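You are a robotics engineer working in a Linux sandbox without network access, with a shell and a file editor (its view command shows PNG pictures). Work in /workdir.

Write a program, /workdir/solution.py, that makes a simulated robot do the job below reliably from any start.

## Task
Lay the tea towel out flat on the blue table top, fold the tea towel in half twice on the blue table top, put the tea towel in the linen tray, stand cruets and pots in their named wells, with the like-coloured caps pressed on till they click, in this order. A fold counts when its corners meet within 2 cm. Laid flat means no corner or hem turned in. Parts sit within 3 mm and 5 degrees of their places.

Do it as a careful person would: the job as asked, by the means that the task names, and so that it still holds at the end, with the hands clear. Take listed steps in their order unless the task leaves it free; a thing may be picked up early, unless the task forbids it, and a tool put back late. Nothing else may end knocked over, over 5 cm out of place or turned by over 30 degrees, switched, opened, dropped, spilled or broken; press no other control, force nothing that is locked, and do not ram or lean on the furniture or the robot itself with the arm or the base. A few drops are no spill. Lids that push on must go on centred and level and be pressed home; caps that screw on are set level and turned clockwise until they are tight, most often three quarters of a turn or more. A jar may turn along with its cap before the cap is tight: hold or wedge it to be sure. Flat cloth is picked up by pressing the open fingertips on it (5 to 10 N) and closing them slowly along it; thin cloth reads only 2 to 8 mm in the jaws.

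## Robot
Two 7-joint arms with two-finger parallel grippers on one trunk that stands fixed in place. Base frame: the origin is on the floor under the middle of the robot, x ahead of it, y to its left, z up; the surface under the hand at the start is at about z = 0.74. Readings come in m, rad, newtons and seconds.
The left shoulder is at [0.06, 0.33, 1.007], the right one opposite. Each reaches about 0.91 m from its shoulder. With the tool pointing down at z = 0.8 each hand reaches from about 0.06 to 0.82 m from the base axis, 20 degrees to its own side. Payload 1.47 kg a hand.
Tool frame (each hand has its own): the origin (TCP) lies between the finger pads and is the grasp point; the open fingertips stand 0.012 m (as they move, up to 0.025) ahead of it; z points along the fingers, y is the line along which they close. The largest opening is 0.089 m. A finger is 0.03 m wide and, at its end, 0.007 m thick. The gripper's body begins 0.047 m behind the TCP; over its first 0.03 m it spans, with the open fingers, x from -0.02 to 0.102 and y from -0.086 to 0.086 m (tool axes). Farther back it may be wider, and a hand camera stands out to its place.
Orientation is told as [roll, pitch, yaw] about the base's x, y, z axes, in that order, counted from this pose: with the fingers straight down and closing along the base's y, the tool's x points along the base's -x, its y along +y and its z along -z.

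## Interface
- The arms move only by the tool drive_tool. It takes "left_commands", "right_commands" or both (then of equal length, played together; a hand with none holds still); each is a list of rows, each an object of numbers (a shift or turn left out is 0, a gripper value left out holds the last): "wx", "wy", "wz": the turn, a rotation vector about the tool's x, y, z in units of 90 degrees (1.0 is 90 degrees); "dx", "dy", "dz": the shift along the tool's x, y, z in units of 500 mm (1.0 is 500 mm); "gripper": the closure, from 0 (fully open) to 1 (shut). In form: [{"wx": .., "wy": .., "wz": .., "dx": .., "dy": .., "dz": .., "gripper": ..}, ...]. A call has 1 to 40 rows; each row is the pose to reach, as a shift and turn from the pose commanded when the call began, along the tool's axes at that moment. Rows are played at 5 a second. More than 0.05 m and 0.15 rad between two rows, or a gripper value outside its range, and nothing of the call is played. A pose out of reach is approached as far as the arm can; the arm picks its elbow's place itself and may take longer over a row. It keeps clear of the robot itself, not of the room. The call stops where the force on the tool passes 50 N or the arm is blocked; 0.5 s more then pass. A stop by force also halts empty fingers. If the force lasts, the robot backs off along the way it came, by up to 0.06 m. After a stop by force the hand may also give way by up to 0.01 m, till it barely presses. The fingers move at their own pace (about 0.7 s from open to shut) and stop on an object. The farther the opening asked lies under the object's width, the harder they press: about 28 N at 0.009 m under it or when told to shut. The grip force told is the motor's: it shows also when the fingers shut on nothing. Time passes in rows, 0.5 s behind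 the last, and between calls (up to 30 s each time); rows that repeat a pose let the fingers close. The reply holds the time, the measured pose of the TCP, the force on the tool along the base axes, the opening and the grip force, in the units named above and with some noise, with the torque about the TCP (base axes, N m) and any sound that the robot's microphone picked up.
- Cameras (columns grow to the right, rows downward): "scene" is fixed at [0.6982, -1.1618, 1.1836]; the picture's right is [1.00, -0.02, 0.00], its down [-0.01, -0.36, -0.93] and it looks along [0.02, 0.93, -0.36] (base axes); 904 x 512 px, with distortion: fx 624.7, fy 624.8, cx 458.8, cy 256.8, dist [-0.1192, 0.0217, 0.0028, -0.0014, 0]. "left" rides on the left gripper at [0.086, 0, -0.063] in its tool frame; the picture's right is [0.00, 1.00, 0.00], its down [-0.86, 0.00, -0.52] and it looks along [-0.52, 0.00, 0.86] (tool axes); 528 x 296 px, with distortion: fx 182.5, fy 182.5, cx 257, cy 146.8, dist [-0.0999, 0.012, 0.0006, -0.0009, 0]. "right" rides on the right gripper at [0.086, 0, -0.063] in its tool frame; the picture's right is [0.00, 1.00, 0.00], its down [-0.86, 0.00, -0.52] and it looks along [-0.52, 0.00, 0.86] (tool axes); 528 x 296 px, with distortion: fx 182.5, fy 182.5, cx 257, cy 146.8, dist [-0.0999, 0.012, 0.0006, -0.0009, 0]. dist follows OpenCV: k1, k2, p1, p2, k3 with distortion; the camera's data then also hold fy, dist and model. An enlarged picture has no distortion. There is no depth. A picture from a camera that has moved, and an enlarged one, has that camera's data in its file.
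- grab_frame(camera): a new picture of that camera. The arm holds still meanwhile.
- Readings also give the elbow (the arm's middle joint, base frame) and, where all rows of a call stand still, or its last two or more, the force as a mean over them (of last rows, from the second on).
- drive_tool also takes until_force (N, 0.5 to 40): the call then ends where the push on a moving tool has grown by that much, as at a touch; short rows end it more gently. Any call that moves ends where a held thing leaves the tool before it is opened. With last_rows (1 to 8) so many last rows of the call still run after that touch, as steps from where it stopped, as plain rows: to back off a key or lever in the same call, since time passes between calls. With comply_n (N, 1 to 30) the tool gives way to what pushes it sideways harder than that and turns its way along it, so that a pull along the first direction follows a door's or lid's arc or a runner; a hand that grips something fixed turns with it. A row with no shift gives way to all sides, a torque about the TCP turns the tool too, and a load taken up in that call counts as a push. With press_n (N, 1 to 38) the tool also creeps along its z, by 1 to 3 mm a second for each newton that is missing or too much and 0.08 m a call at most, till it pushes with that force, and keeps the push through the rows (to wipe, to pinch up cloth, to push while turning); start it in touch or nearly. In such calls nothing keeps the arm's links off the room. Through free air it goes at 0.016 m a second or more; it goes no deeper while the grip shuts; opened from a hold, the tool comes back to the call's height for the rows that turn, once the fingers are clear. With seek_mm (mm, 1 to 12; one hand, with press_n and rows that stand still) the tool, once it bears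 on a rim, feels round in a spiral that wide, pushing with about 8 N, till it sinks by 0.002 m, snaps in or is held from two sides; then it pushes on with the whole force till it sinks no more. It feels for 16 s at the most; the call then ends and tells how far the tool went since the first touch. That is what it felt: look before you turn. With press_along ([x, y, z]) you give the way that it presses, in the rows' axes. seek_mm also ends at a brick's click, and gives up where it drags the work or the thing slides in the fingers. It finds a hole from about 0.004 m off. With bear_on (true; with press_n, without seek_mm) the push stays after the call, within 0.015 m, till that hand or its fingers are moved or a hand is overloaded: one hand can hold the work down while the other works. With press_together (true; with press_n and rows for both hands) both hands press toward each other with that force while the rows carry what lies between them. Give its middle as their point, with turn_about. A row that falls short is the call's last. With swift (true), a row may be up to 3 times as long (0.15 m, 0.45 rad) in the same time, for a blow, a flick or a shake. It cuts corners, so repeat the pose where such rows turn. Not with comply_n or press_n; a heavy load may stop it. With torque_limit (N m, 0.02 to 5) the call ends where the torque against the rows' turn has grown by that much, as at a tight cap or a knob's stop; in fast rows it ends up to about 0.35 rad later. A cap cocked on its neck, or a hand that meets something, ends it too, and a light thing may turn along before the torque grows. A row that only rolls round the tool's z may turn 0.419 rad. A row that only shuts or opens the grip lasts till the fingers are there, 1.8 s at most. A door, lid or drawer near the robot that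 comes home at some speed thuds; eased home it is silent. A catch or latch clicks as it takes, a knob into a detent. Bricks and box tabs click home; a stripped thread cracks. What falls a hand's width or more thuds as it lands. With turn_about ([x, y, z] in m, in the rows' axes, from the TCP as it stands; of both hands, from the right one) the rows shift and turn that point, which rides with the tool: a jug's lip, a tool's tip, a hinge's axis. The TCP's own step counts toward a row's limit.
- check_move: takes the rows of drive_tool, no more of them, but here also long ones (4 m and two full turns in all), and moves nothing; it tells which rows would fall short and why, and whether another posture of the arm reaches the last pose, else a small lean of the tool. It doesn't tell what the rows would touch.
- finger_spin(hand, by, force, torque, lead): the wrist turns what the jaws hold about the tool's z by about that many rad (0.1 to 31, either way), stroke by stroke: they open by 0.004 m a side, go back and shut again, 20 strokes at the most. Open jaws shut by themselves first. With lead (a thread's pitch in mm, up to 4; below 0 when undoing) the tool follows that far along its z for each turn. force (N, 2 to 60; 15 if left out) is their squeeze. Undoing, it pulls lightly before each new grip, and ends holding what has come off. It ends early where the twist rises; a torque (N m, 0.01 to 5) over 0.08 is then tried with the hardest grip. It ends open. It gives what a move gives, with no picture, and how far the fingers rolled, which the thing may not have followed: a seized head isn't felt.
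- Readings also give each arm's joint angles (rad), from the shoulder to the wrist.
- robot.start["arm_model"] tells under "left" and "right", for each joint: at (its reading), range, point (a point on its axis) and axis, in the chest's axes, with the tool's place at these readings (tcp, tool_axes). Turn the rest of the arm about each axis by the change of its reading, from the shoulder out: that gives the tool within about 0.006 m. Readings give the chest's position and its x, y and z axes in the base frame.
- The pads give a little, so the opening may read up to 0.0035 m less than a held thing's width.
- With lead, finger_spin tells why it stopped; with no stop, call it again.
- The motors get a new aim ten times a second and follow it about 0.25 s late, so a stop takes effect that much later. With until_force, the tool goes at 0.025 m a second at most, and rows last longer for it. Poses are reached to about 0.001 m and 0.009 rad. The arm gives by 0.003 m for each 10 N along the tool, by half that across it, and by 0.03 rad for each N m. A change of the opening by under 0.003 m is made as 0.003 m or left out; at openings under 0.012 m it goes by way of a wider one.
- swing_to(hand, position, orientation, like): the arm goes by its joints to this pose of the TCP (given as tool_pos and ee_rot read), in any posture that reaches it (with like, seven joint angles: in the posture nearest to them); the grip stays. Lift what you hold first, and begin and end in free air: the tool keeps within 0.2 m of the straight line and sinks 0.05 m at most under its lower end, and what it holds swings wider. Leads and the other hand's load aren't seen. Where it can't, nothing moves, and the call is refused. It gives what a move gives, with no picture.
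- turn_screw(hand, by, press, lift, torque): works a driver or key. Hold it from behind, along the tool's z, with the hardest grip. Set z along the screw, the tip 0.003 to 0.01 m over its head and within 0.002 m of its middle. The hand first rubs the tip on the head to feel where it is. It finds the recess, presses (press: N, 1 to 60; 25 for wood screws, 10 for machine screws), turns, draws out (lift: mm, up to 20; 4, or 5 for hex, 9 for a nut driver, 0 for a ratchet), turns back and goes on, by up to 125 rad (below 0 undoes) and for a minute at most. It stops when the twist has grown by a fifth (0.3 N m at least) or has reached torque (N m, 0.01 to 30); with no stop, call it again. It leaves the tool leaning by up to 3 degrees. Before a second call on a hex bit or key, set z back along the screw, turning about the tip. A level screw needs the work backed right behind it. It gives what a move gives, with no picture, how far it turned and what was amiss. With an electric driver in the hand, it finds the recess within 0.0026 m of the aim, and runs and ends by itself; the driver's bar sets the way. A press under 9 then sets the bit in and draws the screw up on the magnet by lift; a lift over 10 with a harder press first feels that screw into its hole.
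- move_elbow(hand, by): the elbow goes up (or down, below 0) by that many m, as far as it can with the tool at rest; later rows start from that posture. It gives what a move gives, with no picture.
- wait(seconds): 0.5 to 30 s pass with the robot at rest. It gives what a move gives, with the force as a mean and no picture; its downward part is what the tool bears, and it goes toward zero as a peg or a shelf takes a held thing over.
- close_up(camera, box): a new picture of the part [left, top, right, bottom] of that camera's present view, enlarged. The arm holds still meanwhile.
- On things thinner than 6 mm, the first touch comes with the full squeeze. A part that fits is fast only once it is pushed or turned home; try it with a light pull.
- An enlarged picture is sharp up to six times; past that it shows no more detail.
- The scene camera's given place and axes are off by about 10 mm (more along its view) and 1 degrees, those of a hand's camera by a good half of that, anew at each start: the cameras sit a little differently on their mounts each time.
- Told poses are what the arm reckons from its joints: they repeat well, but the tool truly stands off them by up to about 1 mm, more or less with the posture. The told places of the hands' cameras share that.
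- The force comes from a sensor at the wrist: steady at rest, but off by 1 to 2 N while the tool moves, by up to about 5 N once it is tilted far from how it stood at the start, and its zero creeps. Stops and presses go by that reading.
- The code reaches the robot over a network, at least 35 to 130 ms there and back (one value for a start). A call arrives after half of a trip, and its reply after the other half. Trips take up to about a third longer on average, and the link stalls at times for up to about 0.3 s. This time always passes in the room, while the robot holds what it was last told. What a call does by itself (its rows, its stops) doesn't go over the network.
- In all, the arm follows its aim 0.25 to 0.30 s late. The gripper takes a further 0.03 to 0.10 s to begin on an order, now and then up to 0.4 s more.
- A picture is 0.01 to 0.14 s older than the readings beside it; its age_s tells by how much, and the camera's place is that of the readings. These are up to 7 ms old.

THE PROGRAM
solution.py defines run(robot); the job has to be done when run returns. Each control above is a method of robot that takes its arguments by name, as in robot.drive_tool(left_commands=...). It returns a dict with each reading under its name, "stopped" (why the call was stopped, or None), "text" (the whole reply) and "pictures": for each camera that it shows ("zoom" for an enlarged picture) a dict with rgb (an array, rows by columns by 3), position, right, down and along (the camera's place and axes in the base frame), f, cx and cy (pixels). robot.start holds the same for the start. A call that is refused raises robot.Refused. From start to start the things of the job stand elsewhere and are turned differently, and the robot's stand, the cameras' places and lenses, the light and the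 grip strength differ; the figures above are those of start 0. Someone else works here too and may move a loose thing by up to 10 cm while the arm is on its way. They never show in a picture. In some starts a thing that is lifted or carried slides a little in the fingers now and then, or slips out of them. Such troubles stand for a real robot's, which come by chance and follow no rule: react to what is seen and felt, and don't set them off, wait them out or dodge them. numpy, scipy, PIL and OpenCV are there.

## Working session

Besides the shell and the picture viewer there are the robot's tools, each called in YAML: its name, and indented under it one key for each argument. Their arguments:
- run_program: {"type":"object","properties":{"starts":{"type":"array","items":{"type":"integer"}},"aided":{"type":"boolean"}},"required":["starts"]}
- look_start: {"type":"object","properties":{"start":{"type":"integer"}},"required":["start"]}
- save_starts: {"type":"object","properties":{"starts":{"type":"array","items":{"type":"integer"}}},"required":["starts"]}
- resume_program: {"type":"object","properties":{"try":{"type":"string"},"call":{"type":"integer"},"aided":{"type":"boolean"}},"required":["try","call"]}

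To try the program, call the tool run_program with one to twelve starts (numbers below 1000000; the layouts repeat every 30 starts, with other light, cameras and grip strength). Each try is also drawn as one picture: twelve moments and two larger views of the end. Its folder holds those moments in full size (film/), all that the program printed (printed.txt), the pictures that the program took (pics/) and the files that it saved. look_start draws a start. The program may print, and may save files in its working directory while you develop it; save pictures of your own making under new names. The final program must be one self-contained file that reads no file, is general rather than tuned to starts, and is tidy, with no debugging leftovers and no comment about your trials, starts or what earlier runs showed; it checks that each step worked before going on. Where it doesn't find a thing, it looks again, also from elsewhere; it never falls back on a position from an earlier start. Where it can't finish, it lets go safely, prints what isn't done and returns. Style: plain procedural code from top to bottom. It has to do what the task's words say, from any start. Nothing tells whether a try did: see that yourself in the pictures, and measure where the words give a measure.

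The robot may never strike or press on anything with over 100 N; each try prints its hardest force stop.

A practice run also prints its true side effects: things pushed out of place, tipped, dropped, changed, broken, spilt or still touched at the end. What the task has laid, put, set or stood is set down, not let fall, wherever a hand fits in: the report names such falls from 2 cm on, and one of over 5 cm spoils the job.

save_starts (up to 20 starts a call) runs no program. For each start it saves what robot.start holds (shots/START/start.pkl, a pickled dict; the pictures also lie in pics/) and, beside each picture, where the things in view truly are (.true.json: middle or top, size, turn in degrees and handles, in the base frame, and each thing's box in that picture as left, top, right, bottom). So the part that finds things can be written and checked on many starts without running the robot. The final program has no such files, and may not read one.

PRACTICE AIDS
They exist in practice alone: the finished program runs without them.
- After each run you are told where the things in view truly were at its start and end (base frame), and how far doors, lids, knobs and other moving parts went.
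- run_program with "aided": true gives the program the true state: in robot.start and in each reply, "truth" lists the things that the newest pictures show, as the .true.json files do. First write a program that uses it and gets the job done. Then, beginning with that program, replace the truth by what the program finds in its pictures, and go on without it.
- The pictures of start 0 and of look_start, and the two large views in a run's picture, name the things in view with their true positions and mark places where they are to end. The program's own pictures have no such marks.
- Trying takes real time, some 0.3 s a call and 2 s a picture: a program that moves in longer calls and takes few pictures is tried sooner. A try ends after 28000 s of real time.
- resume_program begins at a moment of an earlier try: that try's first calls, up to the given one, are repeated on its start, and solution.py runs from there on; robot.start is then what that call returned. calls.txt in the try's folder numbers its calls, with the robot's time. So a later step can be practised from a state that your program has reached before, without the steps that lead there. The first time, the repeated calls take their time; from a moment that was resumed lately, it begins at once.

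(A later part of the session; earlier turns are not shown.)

View /workdir/v.png

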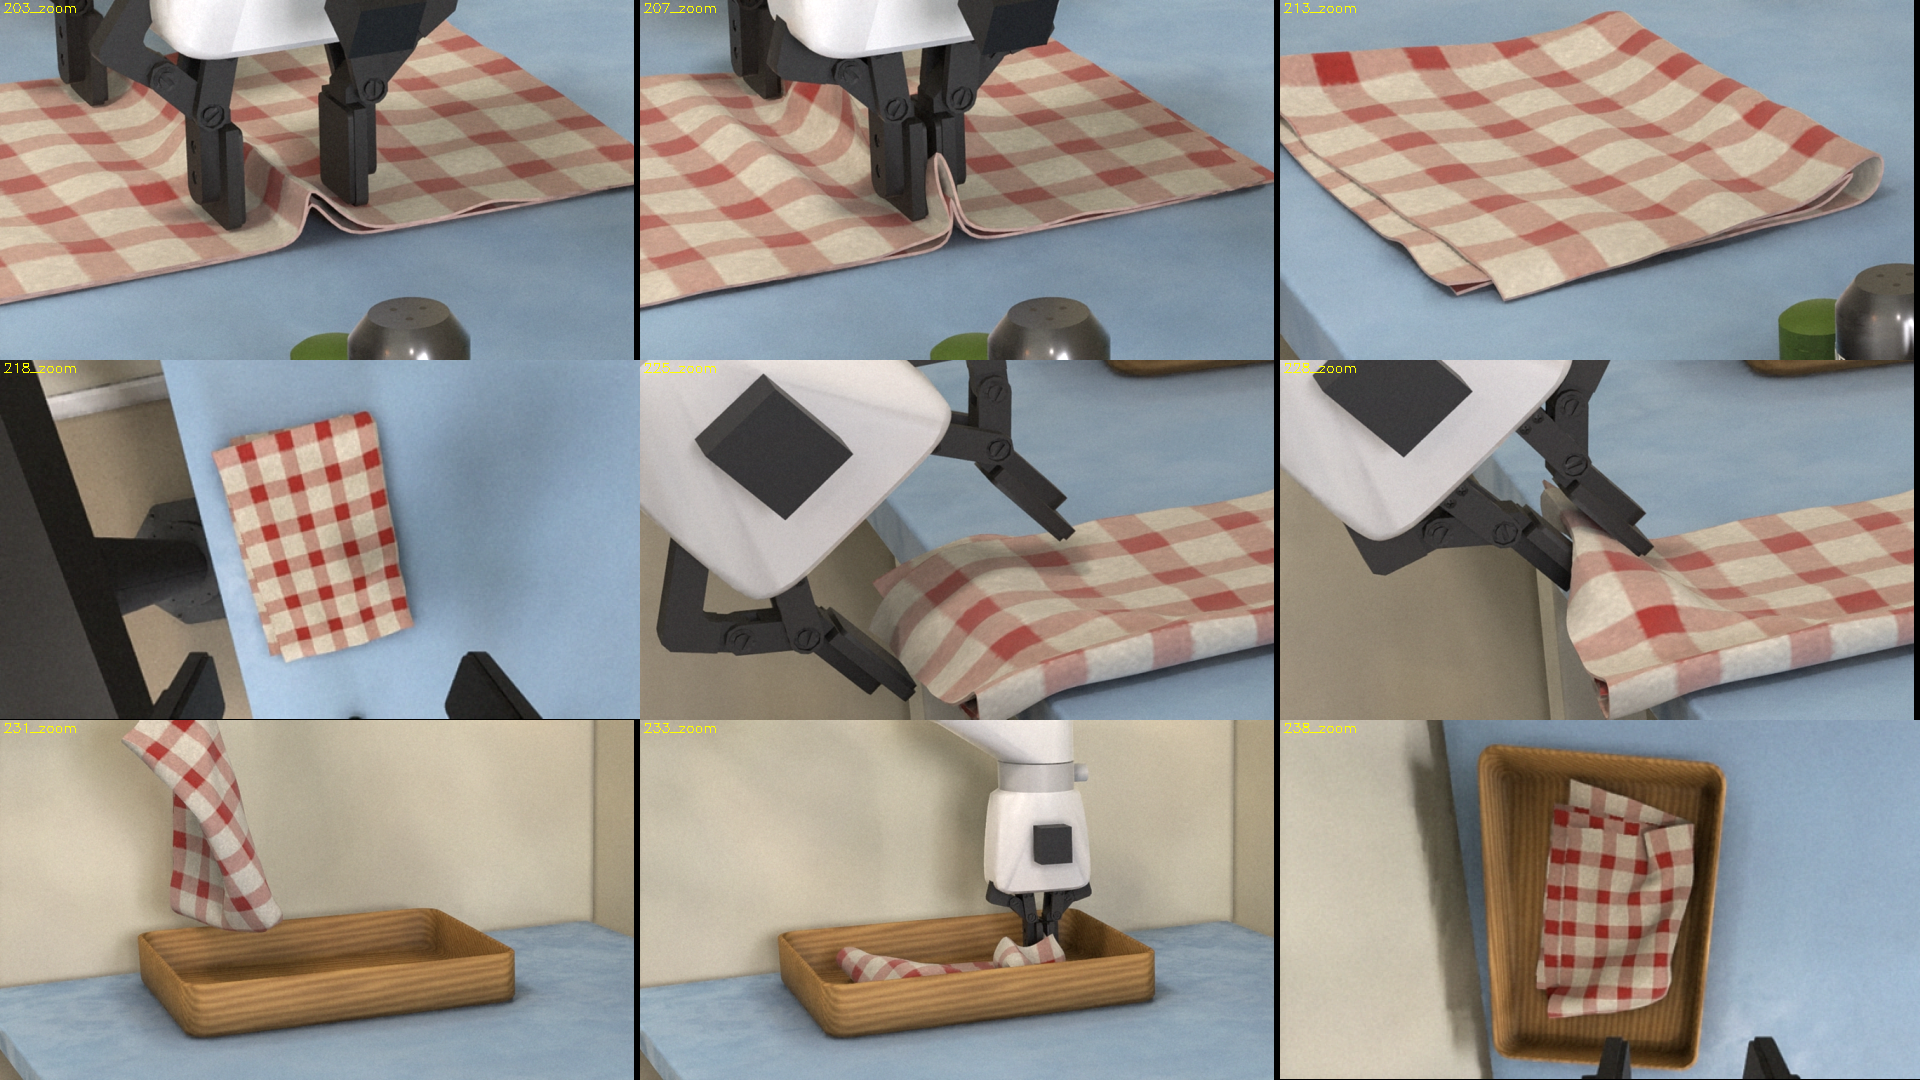

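```bash
cd /workdir && wc -l src/* t/f2.py t/f3.py && cat src/10_core.py
```

```text
  275 src/10_core.py
  103 src/20_see.py
  294 src/30_find.py
  101 src/35_survey.py
  395 src/40_cloth.py
   50 src/45_fold.py
  406 src/50_items.py
   62 src/80_dev.py
   55 src/90_exp.py
   20 src/91_res.py
   17 src/93_slip.py
   41 t/f2.py
   74 t/f3.py
 1893 total
"""Spread, fold and put away the tea towel, then fill the cruet stand and cap the cruets."""
import itertools
import math

import cv2
import numpy as np
from scipy import ndimage
from scipy.optimize import least_squares
from scipy.spatial.transform import Rotation

HANDS = ("left", "right")
SIDE = {"left": 1, "right": -1}
OTHER = {"left": "right", "right": "left"}
SHOULDER = {"left": np.array([0.06, 0.33, 1.007]), "right": np.array([0.06, -0.33, 1.007])}
REST = {"left": [0.42, 0.3, 1.12], "right": [0.37, -0.52, 1.12]}
UP = np.array([0.0, 0.0, 1.0])
CIRCLE = np.array([(math.cos(angle), math.sin(angle)) for angle in np.radians(np.arange(0, 360, 20))])
TOOL_DOWN = np.diag([-1.0, 1.0, -1.0])
CAMERA_IN_TOOL = np.array([0.086, 0.0, -0.063])
CAMERA_PITCH = 31.1
FINGERTIP = 0.025
FULL_GAP = 0.089
TABLE_Z = 0.74
SAFE_HEIGHT = 0.135

state = {}


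class Trouble(Exception):
    """A step did not go as planned."""


class Slipped(Trouble):
    """What a hand held has left it."""


# ---------------------------------------------------------------- geometry

def unit(vector):
    return np.asarray(vector, float) / (np.linalg.norm(vector) + 1e-12)


def heading(degrees):
    return np.array([math.cos(math.radians(degrees)), math.sin(math.radians(degrees))])


def bearing(vector):
    return math.degrees(math.atan2(vector[1], vector[0]))


def wrap(degrees, period=360):
    return (degrees + period / 2) % period - period / 2


def above(point, height):
    """The point at this height over the table top."""
    return np.array([point[0], point[1], TABLE_Z + height])


def distance(a, b):
    return float(np.linalg.norm(np.asarray(a)[:2] - np.asarray(b)[:2]))


def rectangle(centre, size, yaw):
    along, across = heading(yaw) * size[0] / 2, heading(yaw + 90) * size[1] / 2
    return np.array([centre[:2] + i * along + j * across for i, j in ((-1, 1), (-1, -1), (1, -1), (1, 1))])


def separation(first, second):
    """The gap between two convex outlines; below zero where they overlap."""
    gaps = []
    for one, two in ((first, second), (second, first)):
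        for a, b in zip(one, np.roll(one, -1, axis=0)):
            if distance(a, b) > 1e-9:
                normal = unit([b[1] - a[1], a[0] - b[0]])
                normal *= np.sign(normal @ (a - one.mean(axis=0)))
                gaps.append(((two - a) @ normal).min())
    return max(gaps)


def lean(tilt, toward):
    """The turn that swings downward fingers by `tilt` toward an azimuth."""
    return Rotation.from_rotvec(np.append(heading(toward - 90), 0) * math.radians(tilt)).as_matrix()


def about_z(degrees):
    return Rotation.from_euler("z", degrees, degrees=True).as_matrix()


def attitude(azimuth, tilt=0.0):
    """Tool axes with the camera on the side `azimuth` and the fingers leaning that way by `tilt`."""
    return lean(tilt, azimuth) @ about_z(azimuth + 180) @ TOOL_DOWN


def camera_side(axes):
    """The azimuth of the hand's camera once the lean is taken out."""
    return bearing(Rotation.align_vectors([[0, 0, -1.0]], [axes[:, 2]])[0].apply(axes[:, 0]))


def outward(hand, point):
    return bearing(np.asarray(point)[:2] - SHOULDER[hand][:2])


def wrist_offset(hand, pose):
    """From the shoulder to the wrist, for a pose of the tool."""
    along = pose[1][:, 2]
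    offset = pose[0] - 0.247 * along - SHOULDER[hand]
    return offset - 0.076 * unit(offset - along * (offset @ along))


def too_far(hand, pose, limit=0.615):
    return np.linalg.norm(wrist_offset(hand, pose)) > limit


def too_near(hand, pose):
    offset = wrist_offset(hand, pose)
    return offset[:2] @ heading(outward(hand, pose[0])) < 0.19 - max(0.0, offset[2] - 0.15) / 2


def tip_pose(hand, tip, azimuth, tilt=0, level=False):
    """The pose with the shut fingertips at `tip`, leaning outward by `tilt` or as far as the reach asks.

    With `level` both fingertips stay equally high."""
    toward = outward(hand, tip)
    if level:
        toward = azimuth if abs(wrap(azimuth - toward)) <= 90 else azimuth + 180

    def leaning(angle):
        axes = lean(angle, toward) @ attitude(azimuth)
        return np.asarray(tip) - FINGERTIP * axes[:, 2], axes

    def stretch(angle):
        return np.linalg.norm(wrist_offset(hand, leaning(angle)))

    while too_far(hand, leaning(tilt)) and tilt < 85 and stretch(tilt + 1) < stretch(tilt) - 0.0004:
        tilt += 1
    while too_near(hand, leaning(tilt)) and tilt > -25:
        tilt -= 1
    return leaning(tilt)


def raised(pose, height):
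    return pose[0] + [0, 0, height], pose[1]


# ---------------------------------------------------------------- moving

def call(control, **arguments):
    """Use a control that moves or waits, and keep its readings."""
    state["reading"] = getattr(state["robot"], control)(**arguments)
    return state["reading"]


def pose_of(hand):
    reading = state["reading"]
    axes = Rotation.from_euler("xyz", reading[hand + "_ee_rot"]).as_matrix() @ TOOL_DOWN
    return np.array(reading[hand + "_tool_pos"], float), axes


def tip_of(hand):
    position, axes = pose_of(hand)
    return position + FINGERTIP * axes[:, 2]


def azimuth_of(hand):
    return camera_side(pose_of(hand)[1])


def gap_of(hand):
    return state["reading"][hand + "_finger_gap"]


def closure(gap):
    return float(np.clip(1 - gap / FULL_GAP, 0, 1))


def row_to(origin, pose, gap=None):
    shift = origin[1].T @ (pose[0] - origin[0]) / 0.5
    turn = Rotation.from_matrix(origin[1].T @ pose[1]).as_rotvec() / (math.pi / 2)
    row = dict(zip(("dx", "dy", "dz", "wx", "wy", "wz"), map(float, np.append(shift, turn))))
    if gap is not None:
        row["gripper"] = closure(gap)
    return row


def between(a, b, share):
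    """A pose on the way from one to another; the camera never swings round past the robot's side."""
    spin = camera_side(b[1]) - camera_side(a[1])
    turn = Rotation.from_matrix((about_z(spin) @ a[1]).T @ b[1]).as_rotvec()
    return a[0] + share * (b[0] - a[0]), about_z(share * spin) @ a[1] @ Rotation.from_rotvec(share * turn).as_matrix()


def rows_needed(a, b, step):
    turns = [between(a, b, share)[1] for share in np.linspace(0, 1, 4)]
    turn = 3 * max(Rotation.from_matrix(one.T @ two).magnitude() for one, two in zip(turns, turns[1:]))
    return max(np.linalg.norm(b[0] - a[0]) / step, turn / 0.135, 1e-6)


def play(rows, **options):
    """Play rows, given for each hand as a list of (pose, gap)."""
    return call("drive_tool", **{hand + "_commands": [row_to(pose_of(hand), *row) for row in hand_rows]
                                 for hand, hand_rows in rows.items()}, **options)


def travel(ways, step=0.045, gap=None, **options):
    """Move smoothly through the poses that `ways` lists for each hand; true where a touch ended the move."""
    ways = {hand: [pose_of(hand)] + list(way) for hand, way in ways.items()}
    legs = max(len(way) for way in ways.values()) - 1
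    ways = {hand: way + [way[-1]] * (legs + 1 - len(way)) for hand, way in ways.items()}
    marks = np.cumsum([0] + [max(rows_needed(way[i], way[i + 1], step) for way in ways.values()) for i in range(legs)])
    pace = np.concatenate([[0.5], np.ones(max(0, math.ceil(marks[-1] - 1.25))), [0.5, 0.25]])
    if marks[-1] < 0.5:
        pace = np.ones(1)
    stations = np.interp(np.cumsum(pace) / pace.sum() * marks[-1], marks, np.arange(legs + 1))
    for first in range(0, len(stations), 40):
        rows = {hand: [] for hand in ways}
        for station in stations[first:first + 40]:
            leg = min(int(station), legs - 1)
            for hand, way in ways.items():
                rows[hand].append((between(way[leg], way[leg + 1], station - leg), gap))
        stopped = play(rows, **options)["stopped"]
        if stopped and "until_force" in options and "as much as was asked" in stopped:
            return True
        if stopped:
            raise (Slipped if "left the tool" in stopped else Trouble)(stopped)
        for hand in ways:
            if np.linalg.norm(pose_of(hand)[0] - rows[hand][-1][0][0]) > 0.012:
                raise Trouble(f"the {hand} hand did not get where it was sent")
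    return False


def carry(routes, **options):
    """Lead the fingertips along straight legs; `routes` lists (tip, azimuth) for each hand."""
    routes = {hand: [(tip_of(hand), azimuth_of(hand))] + list(route) for hand, route in routes.items()}
    ways = {hand: [] for hand in routes}
    for leg in range(max(len(route) for route in routes.values()) - 1):
        ends = {hand: (route[min(leg, len(route) - 1)], route[min(leg + 1, len(route) - 1)])
                for hand, route in routes.items()}
        pieces = 1 + int(max(np.linalg.norm(b[0] - a[0]) / 0.12 + abs(b[1] - a[1]) / 90 for a, b in ends.values()))
        for share in np.arange(1, pieces + 1) / pieces:
            for hand, (a, b) in ends.items():
                ways[hand].append(tip_pose(hand, a[0] + share * (b[0] - a[0]), a[1] + share * (b[1] - a[1])))
    return travel(ways, **options)


def fly(poses, gap=None):
    """Take each hand to its pose, over the top of everything on the table."""
    def high(pose):
        return raised(pose, max(0.0, TABLE_Z + SAFE_HEIGHT - pose[0][2] - FINGERTIP * pose[1][2, 2]))

    rise(poses, SAFE_HEIGHT)
    travel({hand: [high(pose), pose] for hand, pose in poses.items()}, gap=gap)


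def set_gap(hands, gap):
    call("drive_tool", **{hand + "_commands": [{"gripper": closure(gap)}] for hand in hands})


def rise(hands, height):
    """Lift the hands straight up till their fingertips are at least this high."""
    poses = {hand: raised(pose_of(hand), TABLE_Z + height - tip_of(hand)[2])
             for hand in hands if tip_of(hand)[2] < TABLE_Z + height - 0.01}
    if poses:
        travel({hand: [tip_pose(hand, above(tip_of(hand), height), azimuth_of(hand)) if too_far(hand, pose) else pose]
                for hand, pose in poses.items()})


def rest(hand):
    """Take an empty hand out of the way, with the arm in the posture that reaches all over the table."""
    if np.linalg.norm(pose_of(hand)[0] - REST[hand]) > 0.01:
        rise([hand], 0.2)
        call("swing_to", hand=hand, position=REST[hand], like=[0, -0.3, 0, 1.9, 0, 1.3, 0],
             orientation=Rotation.from_matrix(attitude(0, 5) @ TOOL_DOWN).as_euler("xyz").tolist())
```

```bash
cd /workdir && cat src/40_cloth.py src/45_fold.py
```

```text
# ---------------------------------------------------------------- the towel: seeing it

TOWEL_LENGTH, TOWEL_WIDTH = 0.477, 0.317
CLOTH_CELL = 0.0015


def bay(along, across, height=0.0):
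    """A point of the place kept for the towel, counted from the middle of its near hem."""
    return spot(state["bay"], along, across, height)


def in_bay(points):
    return local(points, state["bay"])


def towel_outline(picture, centre, radius):
    """The outline of the red and cream cloth on the table, as points in their order round it."""
    colours, seen, grid = flatten(picture, tints(picture), centre, radius, CLOTH_CELL, 0.002)
    red, blue, light = np.moveaxis(colours, -1, 0)
    cloth = seen & (red - blue > 0.25) & (red > 0.1) & (blue < -0.1) & (blue > -0.36 - 0.1 * np.maximum(red - 0.5, 0))
    cloth &= (light > -0.75) | (red > 0.3)
    cloth &= on_table(grid, 0.002)
    checks = cloth & (red > 0.65)
    labels, count = ndimage.label(tidy(cloth, 2))
    shares = ndimage.sum(checks, labels, range(1, count + 1))
    if count == 0 or shares.max() < 100:
        raise Trouble("the towel is not in view")
    mask = (labels == 1 + np.argmax(shares)).astype(np.uint8)
    contour = max(cv2.findContours(mask, cv2.RETR_EXTERNAL, cv2.CHAIN_APPROX_NONE)[0], key=len)[:, 0]
    show(picture, centre, radius, contour)  #dev
    return grid[contour[:, 1], contour[:, 0]]


def see_towel(hand, centre, radius, height, azimuth=None):
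    fly({hand: view_pose(hand, centre, height, azimuth)})
    return towel_outline(enlargement(hand, ring(centre, radius)), centre, radius + 0.1)


def corner_toward(outline, azimuth):
    """The outline's farthest point in a direction, the way it points, and whether it is a clean, square corner."""
    index = int(np.argmax(outline @ heading(azimuth)))
    tip, sides = outline[index], []
    for way in (1, -1):
        walk = np.roll(outline, -index, axis=0)[::way]
        reach = np.linalg.norm(walk - tip, axis=1)
        sides.append(walk[np.argmax(reach > min(0.012, reach.max() / 4)):np.argmax(reach >= min(0.06, reach.max())) + 1])
    ways = np.array([unit(side[-1] - side[0]) for side in sides])
    normals = ways[:, ::-1] * [-1, 1]
    offsets = [side @ normal for side, normal in zip(sides, normals)]
    apex = np.linalg.lstsq(normals, [offset.mean() for offset in offsets], rcond=None)[0]
    clean = (abs(ways[0] @ ways[1] + 0.02) < 0.13 and max(map(np.ptp, offsets)) < 0.0045
             and np.linalg.norm(outline - apex, axis=1).min() < 0.0065)
    print("CORNER", tip, round(bearing(-ways.sum(axis=0))), round(math.degrees(math.acos(np.clip(ways[0] @ ways[1], -1, 1)))), round(1000 * max(map(np.ptp, offsets)), 1), round(1000 * np.linalg.norm(outline - apex, axis=1).min(), 1), clean)  #dev
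    return tip, bearing(-ways.sum(axis=0)), clean


def quad_of(outline):
    """Near left, near right, far right and far left corner of the straight sides that best fit an outline."""
    yaw = state["bay"][1] + wrap(cv2.minAreaRect(outline.astype(np.float32))[2] - state["bay"][1], 90)
    rough = [outline[np.argmax(outline @ heading(yaw + angle))] for angle in (135, -135, -45, 45)]
    lines = []
    for a, b in zip(rough, np.roll(rough, -1, axis=0)):
        along, off = local(outline, (a, bearing(b - a))).T
        side = outline[(np.abs(along / (distance(a, b) + 1e-6) - 0.5) < 0.45) & (np.abs(off) < 0.04)]
        if len(side) < 20:
            raise Trouble("the towel does not lie square")
        lines.append(cv2.fitLine(side.astype(np.float32), cv2.DIST_L1, 0, 1e-4, 1e-3).ravel())
    return np.array([one[2:] + one[:2] * np.linalg.lstsq(np.stack([one[:2], -two[:2]], axis=1), two[2:] - one[2:], rcond=None)[0][0]
                     for one, two in zip(np.roll(lines, 1, axis=0), lines)])


def place_of(quad):
    """The middle and heading of a quadrilateral, and its size along and across that heading."""
    along, across = quad[2] + quad[3] - quad[0] - quad[1], quad[0] + quad[3] - quad[1] - quad[2]
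    return (quad.mean(axis=0), bearing(along + [across[1], -across[0]])), np.linalg.norm([along, across], axis=1) / 2


def misfit(outline, size):
    """How far, at the worst, an outline is from the rectangle of this size that lies where it does."""
    place = place_of(quad_of(outline))[0]
    corners = rectangle(place[0], size, place[1])
    gaps = np.linalg.norm(outline[:, None] - corners, axis=-1).min(axis=0)
    print("FIT", np.round(place_of(quad_of(outline))[1] * 1000), np.round(gaps * 1000), np.round(np.percentile(clear_of(outline, place, size), [0, 100]) * 1000))  #dev
    return max(gaps.max(), np.abs(clear_of(outline, place, size)).max())


def look_down_on(centre, radius):
    """The towel's outline from overhead, with the right hand out of the picture."""
    for hand in HANDS:
        rest(hand)
    fly({"left": view_pose("left", centre, 1.4 * radius, 80)}, gap=FULL_GAP)
    picture = enlargement("left", ring(centre, radius))
    DEV.setdefault("shots", []).append(dict(picture, truth=DEV["truth"], tag="top", blue=state["blue"], bay=state["bay"], table=state["table"], mount=state["mount"], n=DEV["n"]))  #dev
    print("LOOK", np.round(in_bay(np.array(towel()["own_corners"])) * 1000).astype(int).tolist(), towel()["lies_open"])  #dev
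    return towel_outline(picture, centre, radius + 0.1)


# ---------------------------------------------------------------- the towel: handling it

def holds_cloth(hand):
    return 0.0009 < gap_of(hand) < 0.02


def check_holds(*hands):
    for hand in hands:
        if not holds_cloth(hand):
            raise Trouble(f"the {hand} hand has lost the towel")


def squeeze(hands, gap, lift=0.0):
    """Ask for an opening, in rows that stir the hand a little so that they do not wait for the fingers."""
    play({hand: [(raised(pose_of(hand), lift + 0.0001 * (1 + i % 2)), gap if i or not lift else None) for i in range(4)]
          for hand in hands})


def touch_pose(hand, point, azimuth, height=0.0):
    """The pose with both fingertips equally high over a point of the table."""
    pose = tip_pose(hand, above(point, height), azimuth, level=True)
    return raised(pose, 0.015 * abs(pose[1][2, 0]))


def pinch(grasps, gap, force, drift=(0.0, 0.0)):
    """Gather the cloth between the fingertips, each hand at its (point, azimuth); gives the hands that missed."""
    if not all(on_table(point, 0.01) for point, _ in grasps.values()):
        raise Trouble("the towel is not on the table")
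    fly({hand: touch_pose(hand, *grasp, 0.05) for hand, grasp in grasps.items()}, gap=gap)
    poses = {hand: touch_pose(hand, *grasp, 0.003) for hand, grasp in grasps.items()}
    travel({hand: [pose] for hand, pose in poses.items()}, step=0.025)
    shares = [0] * 3 + list(np.linspace(0, 1, round(gap / 0.005) + 1)[1:]) + [1] * 2
    for _ in range(3):
        reply = play({hand: [((np.append(position[:2] + share * np.array(drift), pose_of(hand)[0][2]) + 0.0001 * (1 + i % 2) * axes[:, 0], axes),
                              gap + share * (0.002 - gap)) for i, share in enumerate(shares)] for hand, (position, axes) in poses.items()},
                     press_n=force, press_along=unit(-sum(axes[2] * [1, 0, 1] for _, axes in poses.values())).tolist())
        if not reply["stopped"]:
            break
        shares = [share for share in shares if share == 1 or gap + share * (0.002 - gap) < min(map(gap_of, grasps))]
    print("TORQUE", [(state["reading"][hand + "_ft_torque"], np.round((pose_of(hand)[0] - poses[hand][0]) * 1000, 1)) for hand in grasps])  #dev
    squeeze(list(grasps), 0.0, 0.003)
    set_gap(list(grasps), 0.0)
    return [hand for hand in grasps if not holds_cloth(hand)]


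def let_go(hands, height=SAFE_HEIGHT):
    set_gap(hands, 0.05)
    rise(hands, height)


def open_ahead(hands, drift, gap):
    """Let go while drifting on, so that the finger on the cloth's side does not push it back."""
    play({hand: [((pose_of(hand)[0] + share * np.append(drift, 0), pose_of(hand)[1]), gap) for share in (0.01, 0.3, 0.6, 0.8, 1)]
          for hand in hands})
    rise(hands, 0.2)


def pinch_corners(corners, gap=0.04):
    """Take hold of corners, with the jaws closing along one of their hems; gives the hands that missed."""
    grasps = {}
    for hand, (tip, way, _) in corners.items():
        azimuth = wrap(way - 45 * SIDE[hand])
        point = tip - 0.018 * heading(azimuth) - (0.005 + gap / 2) * heading(azimuth + 90 * SIDE[hand])
        grasps[hand] = point, azimuth if abs(azimuth) < 140 else wrap(azimuth + 180)
    missed = pinch(grasps, gap, 5)
    if missed:
        let_go(missed)
    return missed


def take_corner(hand, centre, azimuth, clean=False):
    """Find the corner that lies farthest in a direction and take hold of it; false if it is not clean and has to be."""
    for attempt in range(4):
        corner = corner_toward(see_towel(hand, centre, 0.22, 0.34), azimuth)
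        if clean and not corner[2]:
            return False
        if not pinch_corners({hand: corner}, (0.04 if clean else 0.05) + 0.006 * attempt):
            return True
        centre = corner[0]
    raise Trouble("the towel's corner could not be pinched")


def pull_taut(longest):
    """Move the hands apart till the cloth between them pulls; gives its length, or 0 where a hand has lost it."""
    line = tip_of("left") - tip_of("right")
    slack = longest - np.linalg.norm(line)
    if slack > 0:
        travel({hand: [(pose_of(hand)[0] + SIDE[hand] * unit(line) * slack / 2, pose_of(hand)[1])] for hand in HANDS}, until_force=2.0)
    print("span", np.linalg.norm(tip_of("left") - tip_of("right")), [gap_of(hand) for hand in HANDS])  #dev
    return np.linalg.norm(tip_of("left") - tip_of("right")) * all(map(holds_cloth, HANDS))


def trail(span, stations, azimuths=None, place=None, **options):
    """Lead both hands, `span` apart across the bay, through stations (along, height)."""
    carry({hand: [(spot(place or state["bay"], along, SIDE[hand] * span / 2, height), azimuths[hand] if azimuths else azimuth_of(hand))
                  for along, height in stations] for hand in HANDS}, **options)
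    check_holds(*HANDS)


def along_bay(ahead):
    """How far along the bay its middle line is this far ahead of the robot."""
    return (ahead - state["bay"][0][0]) / heading(state["bay"][1])[0]


def hook(hand):
    """Where the hand holds the towel up for the other one."""
    return np.array([0.52, 0.09 * SIDE[hand], 1.52])


def pointing(toward, tilt):
    """Tool axes with the fingers raised toward an azimuth and the camera underneath."""
    return lean(tilt, toward) @ attitude(toward + 180)


def side_view(hand, point, offset):
    """The pose from which the camera looks level at a point, from `offset` degrees off the arm's own direction."""
    toward = -90 * SIDE[hand]
    axes = pointing(toward + offset / 2, 90 - CAMERA_PITCH)
    return point - 0.28 * np.append(heading(toward + offset), 0) - axes @ CAMERA_IN_TOOL, axes


def hanging_cloth(picture):
    """Where a level view shows the towel's stripes against the walls, and where their dark red crossings."""
    colours = log_colours(picture["rgb"])
    colours -= np.median(colours[90:190, 140:380].reshape(-1, 3), axis=0)
    red, blue = colours[..., 0], colours[..., 1]
    reddish = (red > 0.07) & (blue > -0.07 - 0.1 * red) & (blue < 0.2)
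    stripes = tidy(reddish & (red + 0.7 * blue > 0.13), 1)
    labels, count = ndimage.label(cv2.dilate(stripes.astype(np.uint8), disc(5)))
    stripes &= ndimage.maximum(np.indices(labels.shape)[0], labels, range(count + 1))[labels] > 140
    stripes = ndimage.binary_dilation(stripes, iterations=14, mask=reddish & (red + 0.7 * blue > 0.08))
    return cv2.dilate(cv2.morphologyEx(stripes.astype(np.uint8), cv2.MORPH_CLOSE, disc(12)), disc(2)), stripes & (red > 0.55)


def lowest_point(pictures, plumb):
    """The lowest point near a plumb line that is cloth in all the pictures.

    A pale corner hardly shows against the wall, so it is taken to reach a little lower than its stripes."""
    steps = np.arange(-0.15, 0.151, 0.004)
    points = np.stack(np.meshgrid(plumb[0] + steps, plumb[1] + steps, np.arange(0.9, 1.36, 0.004)), axis=-1).reshape(-1, 3)
    masks = [hanging_cloth(picture) for picture in pictures]
    for picture, (cloth, _) in zip(pictures, masks):
        pixels = np.round(project(picture, points)).astype(int)
        seen = np.all((pixels >= 0) & (pixels < cloth.shape[::-1]), axis=1)
        points = points[seen][cloth[pixels[seen, 1], pixels[seen, 0]] > 0]
    if len(points) < 50:
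        raise Trouble("the hanging towel is not in view")
    low = np.sort(points[:, 2])[3]
    tip = np.append(np.median(points[points[:, 2] < low + 0.015, :2], axis=0), low)
    for picture, (_, crossings) in zip(pictures, masks):
        if np.any(np.linalg.norm(np.argwhere(crossings)[:, ::-1] - project(picture, tip), axis=1) < 6):
            return tip
    return tip - [0, 0, 0.016]


def find_lowest_corner(holder):
    """Look at the hanging towel from the side, lower it to a handy height and look again."""
    hand, plumb = OTHER[holder], hook(holder)

    def look(point, offsets):
        pictures = []
        for offset in offsets:
            travel({hand: [side_view(hand, point, offset)]})
            pictures.append(snapshot(hand))
        DEV.setdefault("shots", []).extend(dict(p, truth=DEV["truth"], plumb=plumb) for p in pictures)  #dev
        return lowest_point(pictures, plumb)

    corner = look(np.append(plumb[:2], 1.14), (-25, 25))
    if corner[2] > 1.05:
        carry({holder: [(plumb - [0, 0, corner[2] - 1.02], azimuth_of(holder))]})
    corner = look(np.array([np.clip(corner[0], 0.47, 0.54), np.clip(corner[1], plumb[1] - 0.03, plumb[1] + 0.03), 1.035]), (28, 0, -28))
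    true = min(next(t for t in DEV["truth"] if t["name"] == "tea towel")["own_corners"], key=lambda c: c[2])  #dev
    print("LOW", corner - true, "true", np.array(true) - plumb)  #dev
    return corner


def take_lowest_corner(holder):
    """Hang the towel from one hand and take its lowest corner with the other; gives the length between them, or 0."""
    taker = OTHER[holder]
    spin = {hand: 90 * SIDE[hand] for hand in HANDS}
    carry({holder: [(above(tip_of(holder), max(0.2, tip_of(holder)[2] - TABLE_Z)), azimuth_of(holder)), (hook(holder), spin[holder])],
           taker: [(np.array([0.45, 0.28 * SIDE[taker], 1.15]), spin[taker])]})
    check_holds(holder)
    corner = find_lowest_corner(holder)
    axes = pointing(-spin[taker], 85)
    grasp = corner + [0, 0, 0.016]
    travel({taker: [(grasp - 0.11 * axes[:, 2], axes), (grasp, axes)]}, gap=FULL_GAP)
    squeeze([taker], 0.0042)
    set_gap([taker], 0)
    if not holds_cloth(taker):
        set_gap([taker], FULL_GAP)
        travel({taker: [(grasp - 0.11 * axes[:, 2], axes)]})
        return 0.0
    length = np.linalg.norm(tip_of("left") - tip_of("right"))
    travel({hand: [tip_pose(hand, bay(0.15, SIDE[hand] * (length - 0.01) / 2, 0.45), spin[hand])] for hand in HANDS})
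    return pull_taut(0.62)


def hang_from(holder, span):
    """Leave the towel hanging from just one of the hands."""
    loose = OTHER[holder]
    if span:
        carry({holder: [(hook(holder), 90 * SIDE[holder])],
               loose: [(hook(holder) + [0, 0.45 * span * SIDE[loose], -0.7 * span], 90 * SIDE[loose])]})
    set_gap([loose], FULL_GAP)


def take_opposite_corners(holder, keep=False):
    """Take the lowest corner, and pass the towel on by it unless the holder is to keep it, till a diagonal is held."""
    for _ in range(4):
        span = take_lowest_corner(holder)
        if span > (0.48 if keep else 0.51):
            return span
        if holds_cloth(OTHER[holder]) and not keep:
            holder = OTHER[holder]
        check_holds(holder)
        hang_from(holder, span)
    raise Trouble("the towel's opposite corners were not found")


def take_free_corners(span):
    """Lay the two corners that hang from a held diagonal on the table, and take these in turn; gives the hands that hold."""
    trail(span - 0.025, [(0.0, 0.33), (0.2, 0.17), (0.3, 0.11)], step=0.035)
    trail(0.3, [(0.35, 0.04)])
    let_go(HANDS, 0.2)
    outline = see_towel("right", bay(0.15, 0), 0.26, 0.38, 0)
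    corners = {hand: corner_toward(outline, state["bay"][1] + 150 * SIDE[hand]) for hand in HANDS}
    corners = {hand: corner for hand, corner in corners.items() if corner[2] and abs(wrap(corner[1] - 170 * SIDE[hand])) < 45}
    if len(corners) == 2 and corners["left"][0][1] - corners["right"][0][1] < 0.17:
        del corners["left" if state["bay"][0][1] > 0 else "right"]
    missed = pinch_corners(corners) if corners else []
    return [hand for hand in corners if hand not in missed]


def take_short_side(holders):
    """From a diagonal with a cleanly held end, lay the free corners down and take that end's neighbour with the other hand."""
    yaw = state["bay"][1]
    keeper = max(holders, key=lambda hand: -SIDE[hand] * state["bay"][0][1])
    changer, side = OTHER[keeper], SIDE[keeper]
    for _ in range(3):
        azimuths = {hand: yaw + (45 if hand in holders else 90) * SIDE[hand] for hand in HANDS}
        span = 0.0
        if len(holders) == 2:
            trail(0.44, [(0.15, 0.45)], azimuths)
            span = pull_taut(0.6)
            if span < 0.48:
                hang_from(keeper, span)
        if span < 0.48:
            span = take_opposite_corners(keeper, keep=True)
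        trail(span - 0.025, [(0.38, 0.33), (0.18, 0.17), (0.08, 0.11)], azimuths, step=0.035)
        carry({changer: [(bay(0.12, -0.16 * side, 0.04), azimuths[changer])]})
        let_go([changer], 0.2)
        if take_corner(changer, bay(0.24, 0.08 * side), yaw + 30 * side, clean=True):
            return
        holders = [keeper]
    raise Trouble("the towel's next corner does not lie free")


def lay_out():
    """Hang the towel by its short side before the table and draw it over the edge into the bay."""
    azimuths = {hand: state["bay"][1] for hand in HANDS}
    trail(0.21, [(0.1, 0.52)], azimuths)
    span = pull_taut(0.32) - 0.006
    if not 0.19 < span < 0.29:
        raise Trouble("the hands do not hold a short side of the towel")
    edge = along_bay(state["table"][0][0])
    trail(span, [(edge - 0.06, 0.52), (edge - 0.06, 0.36)], azimuths)
    trail(span, [(0.15, 0.2), (0.37, 0.06), (0.44, 0.018)], azimuths, step=0.03)
    open_ahead(HANDS, 0.025 * heading(state["bay"][1]), 0.05)


def put_down():
    """Lay whatever the hands hold of the towel in the bay, and clear them away."""
    holders = [hand for hand in HANDS if holds_cloth(hand)]
    for hand in HANDS:
        if hand not in holders:
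            set_gap([hand], FULL_GAP)
            rest(hand)
    if holders:
        apart = 0.11 * (len(holders) - 1)
        carry({hand: [(above(tip_of(hand), max(0.3, tip_of(hand)[2] - TABLE_Z)), azimuth_of(hand))]
               + [(bay(along, apart * SIDE[hand], height), azimuth_of(hand)) for along, height in ((0.12, 0.56), (0.4, 0.04))]
               for hand in holders})
        let_go(holders)
    for hand in holders:
        rest(hand)


def spread_towel(hand, outline):
    """Take the towel as it lies and lay it out in the bay."""
    take_corner(hand, outline.mean(axis=0), 120 * SIDE[hand])
    holders = take_free_corners(take_opposite_corners(hand))
    if not holders:
        raise Trouble("no corner of the towel lies free")
    take_short_side(holders)
    lay_out()


# ---------------------------------------------------------------- the towel: folding it and putting it away

def fold(place, size, gap, force):
    """Pinch the towel on the line across this place, lift it so that its halves hang together, and lay it down again."""
    half, span, yaw = size[0] / 2, size[1] - 0.07, state["bay"][1]
    grasps = {hand: (spot(place, 0, SIDE[hand] * span / 2), place[1] + 90 * SIDE[hand]) for hand in HANDS}
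    if pinch(grasps, gap, force):
        raise Trouble("the towel's middle could not be pinched")
    print("GRIP", gap, force, [gap_of(hand) for hand in HANDS])  #dev
    peek(place[0], 90)  #dev
    span = distance(tip_of("left"), tip_of("right")) - 0.003
    trail(span, [(-half / 4, half + 0.015)], place=place, step=0.03)
    edge, azimuths = along_bay(state["table"][0][0]), {hand: yaw + 90 * SIDE[hand] for hand in HANDS}
    trail(span, [(edge - 0.05, half + 0.015), (edge - 0.05, half - 0.06)], azimuths, step=0.04)
    trail(span, [(half - 0.08, 0.05), (half - 0.01, 0.012)], azimuths, step=0.025)
    open_ahead(HANDS, 0.05 * heading(yaw), 0.06)


def turn_left(place):
    """Turn the folded towel a quarter turn on the table, under two fingertips."""
    goal = (bay(max(along_bay(0.5), along_bay(state["table"][0][0]) + 0.18), 0)[:2], state["bay"][1] + 90)

    def poses(share, height):
        now = [start + share * (end - start) for start, end in zip(place, goal)]
        return {hand: touch_pose(hand, spot(now, 0.075 * SIDE[hand], 0.11 * SIDE[hand]), now[1] - 45, height) for hand in HANDS}

    fly(poses(0, 0.04), gap=0.0)
    travel({hand: [pose] for hand, pose in poses(0, 0.007).items()}, step=0.02)
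    shares = [0.001, 0.002, 0.003, 0.004] + list(np.linspace(0.02, 1, 26))
    play({hand: [(poses(share, 0.007)[hand], None) for share in shares] for hand in HANDS}, press_n=3)
    rise(HANDS, SAFE_HEIGHT)
    return goal[0]


def put_in_tray(place, size, gap=0.07):
    """Lift the packet by its closed left side and trail it along the tray."""
    tray = state["tray"]
    rest("left")
    if pinch({"left": (spot(place, 0, size[1] / 2 - gap / 2 - 0.008), place[1])}, gap, 14, -gap / 2 * heading(place[1] + 90)):
        raise Trouble("the folded towel could not be pinched")
    print("GRIP", gap_of("left"))  #dev
    carry({"left": [(spot(place, 0, -0.02, 0.13), place[1]), (spot(place, 0, -0.02, 0.275), place[1])]}, step=0.03)
    carry({"left": [(spot(tray, -0.11, 0, 0.275), tray[1] - 90)]}, step=0.03)
    check_holds("left")
    peek(tray[0], 130)  #dev
    carry({"left": [(spot(tray, along, 0, height), tray[1] - 90) for along, height in ((-0.125, 0.215), (-0.09, 0.18), (-0.01, 0.11), (0.075, 0.025))]},
          step=0.02)
    open_ahead(["left"], 0.025 * heading(tray[1]), 0.05)
```

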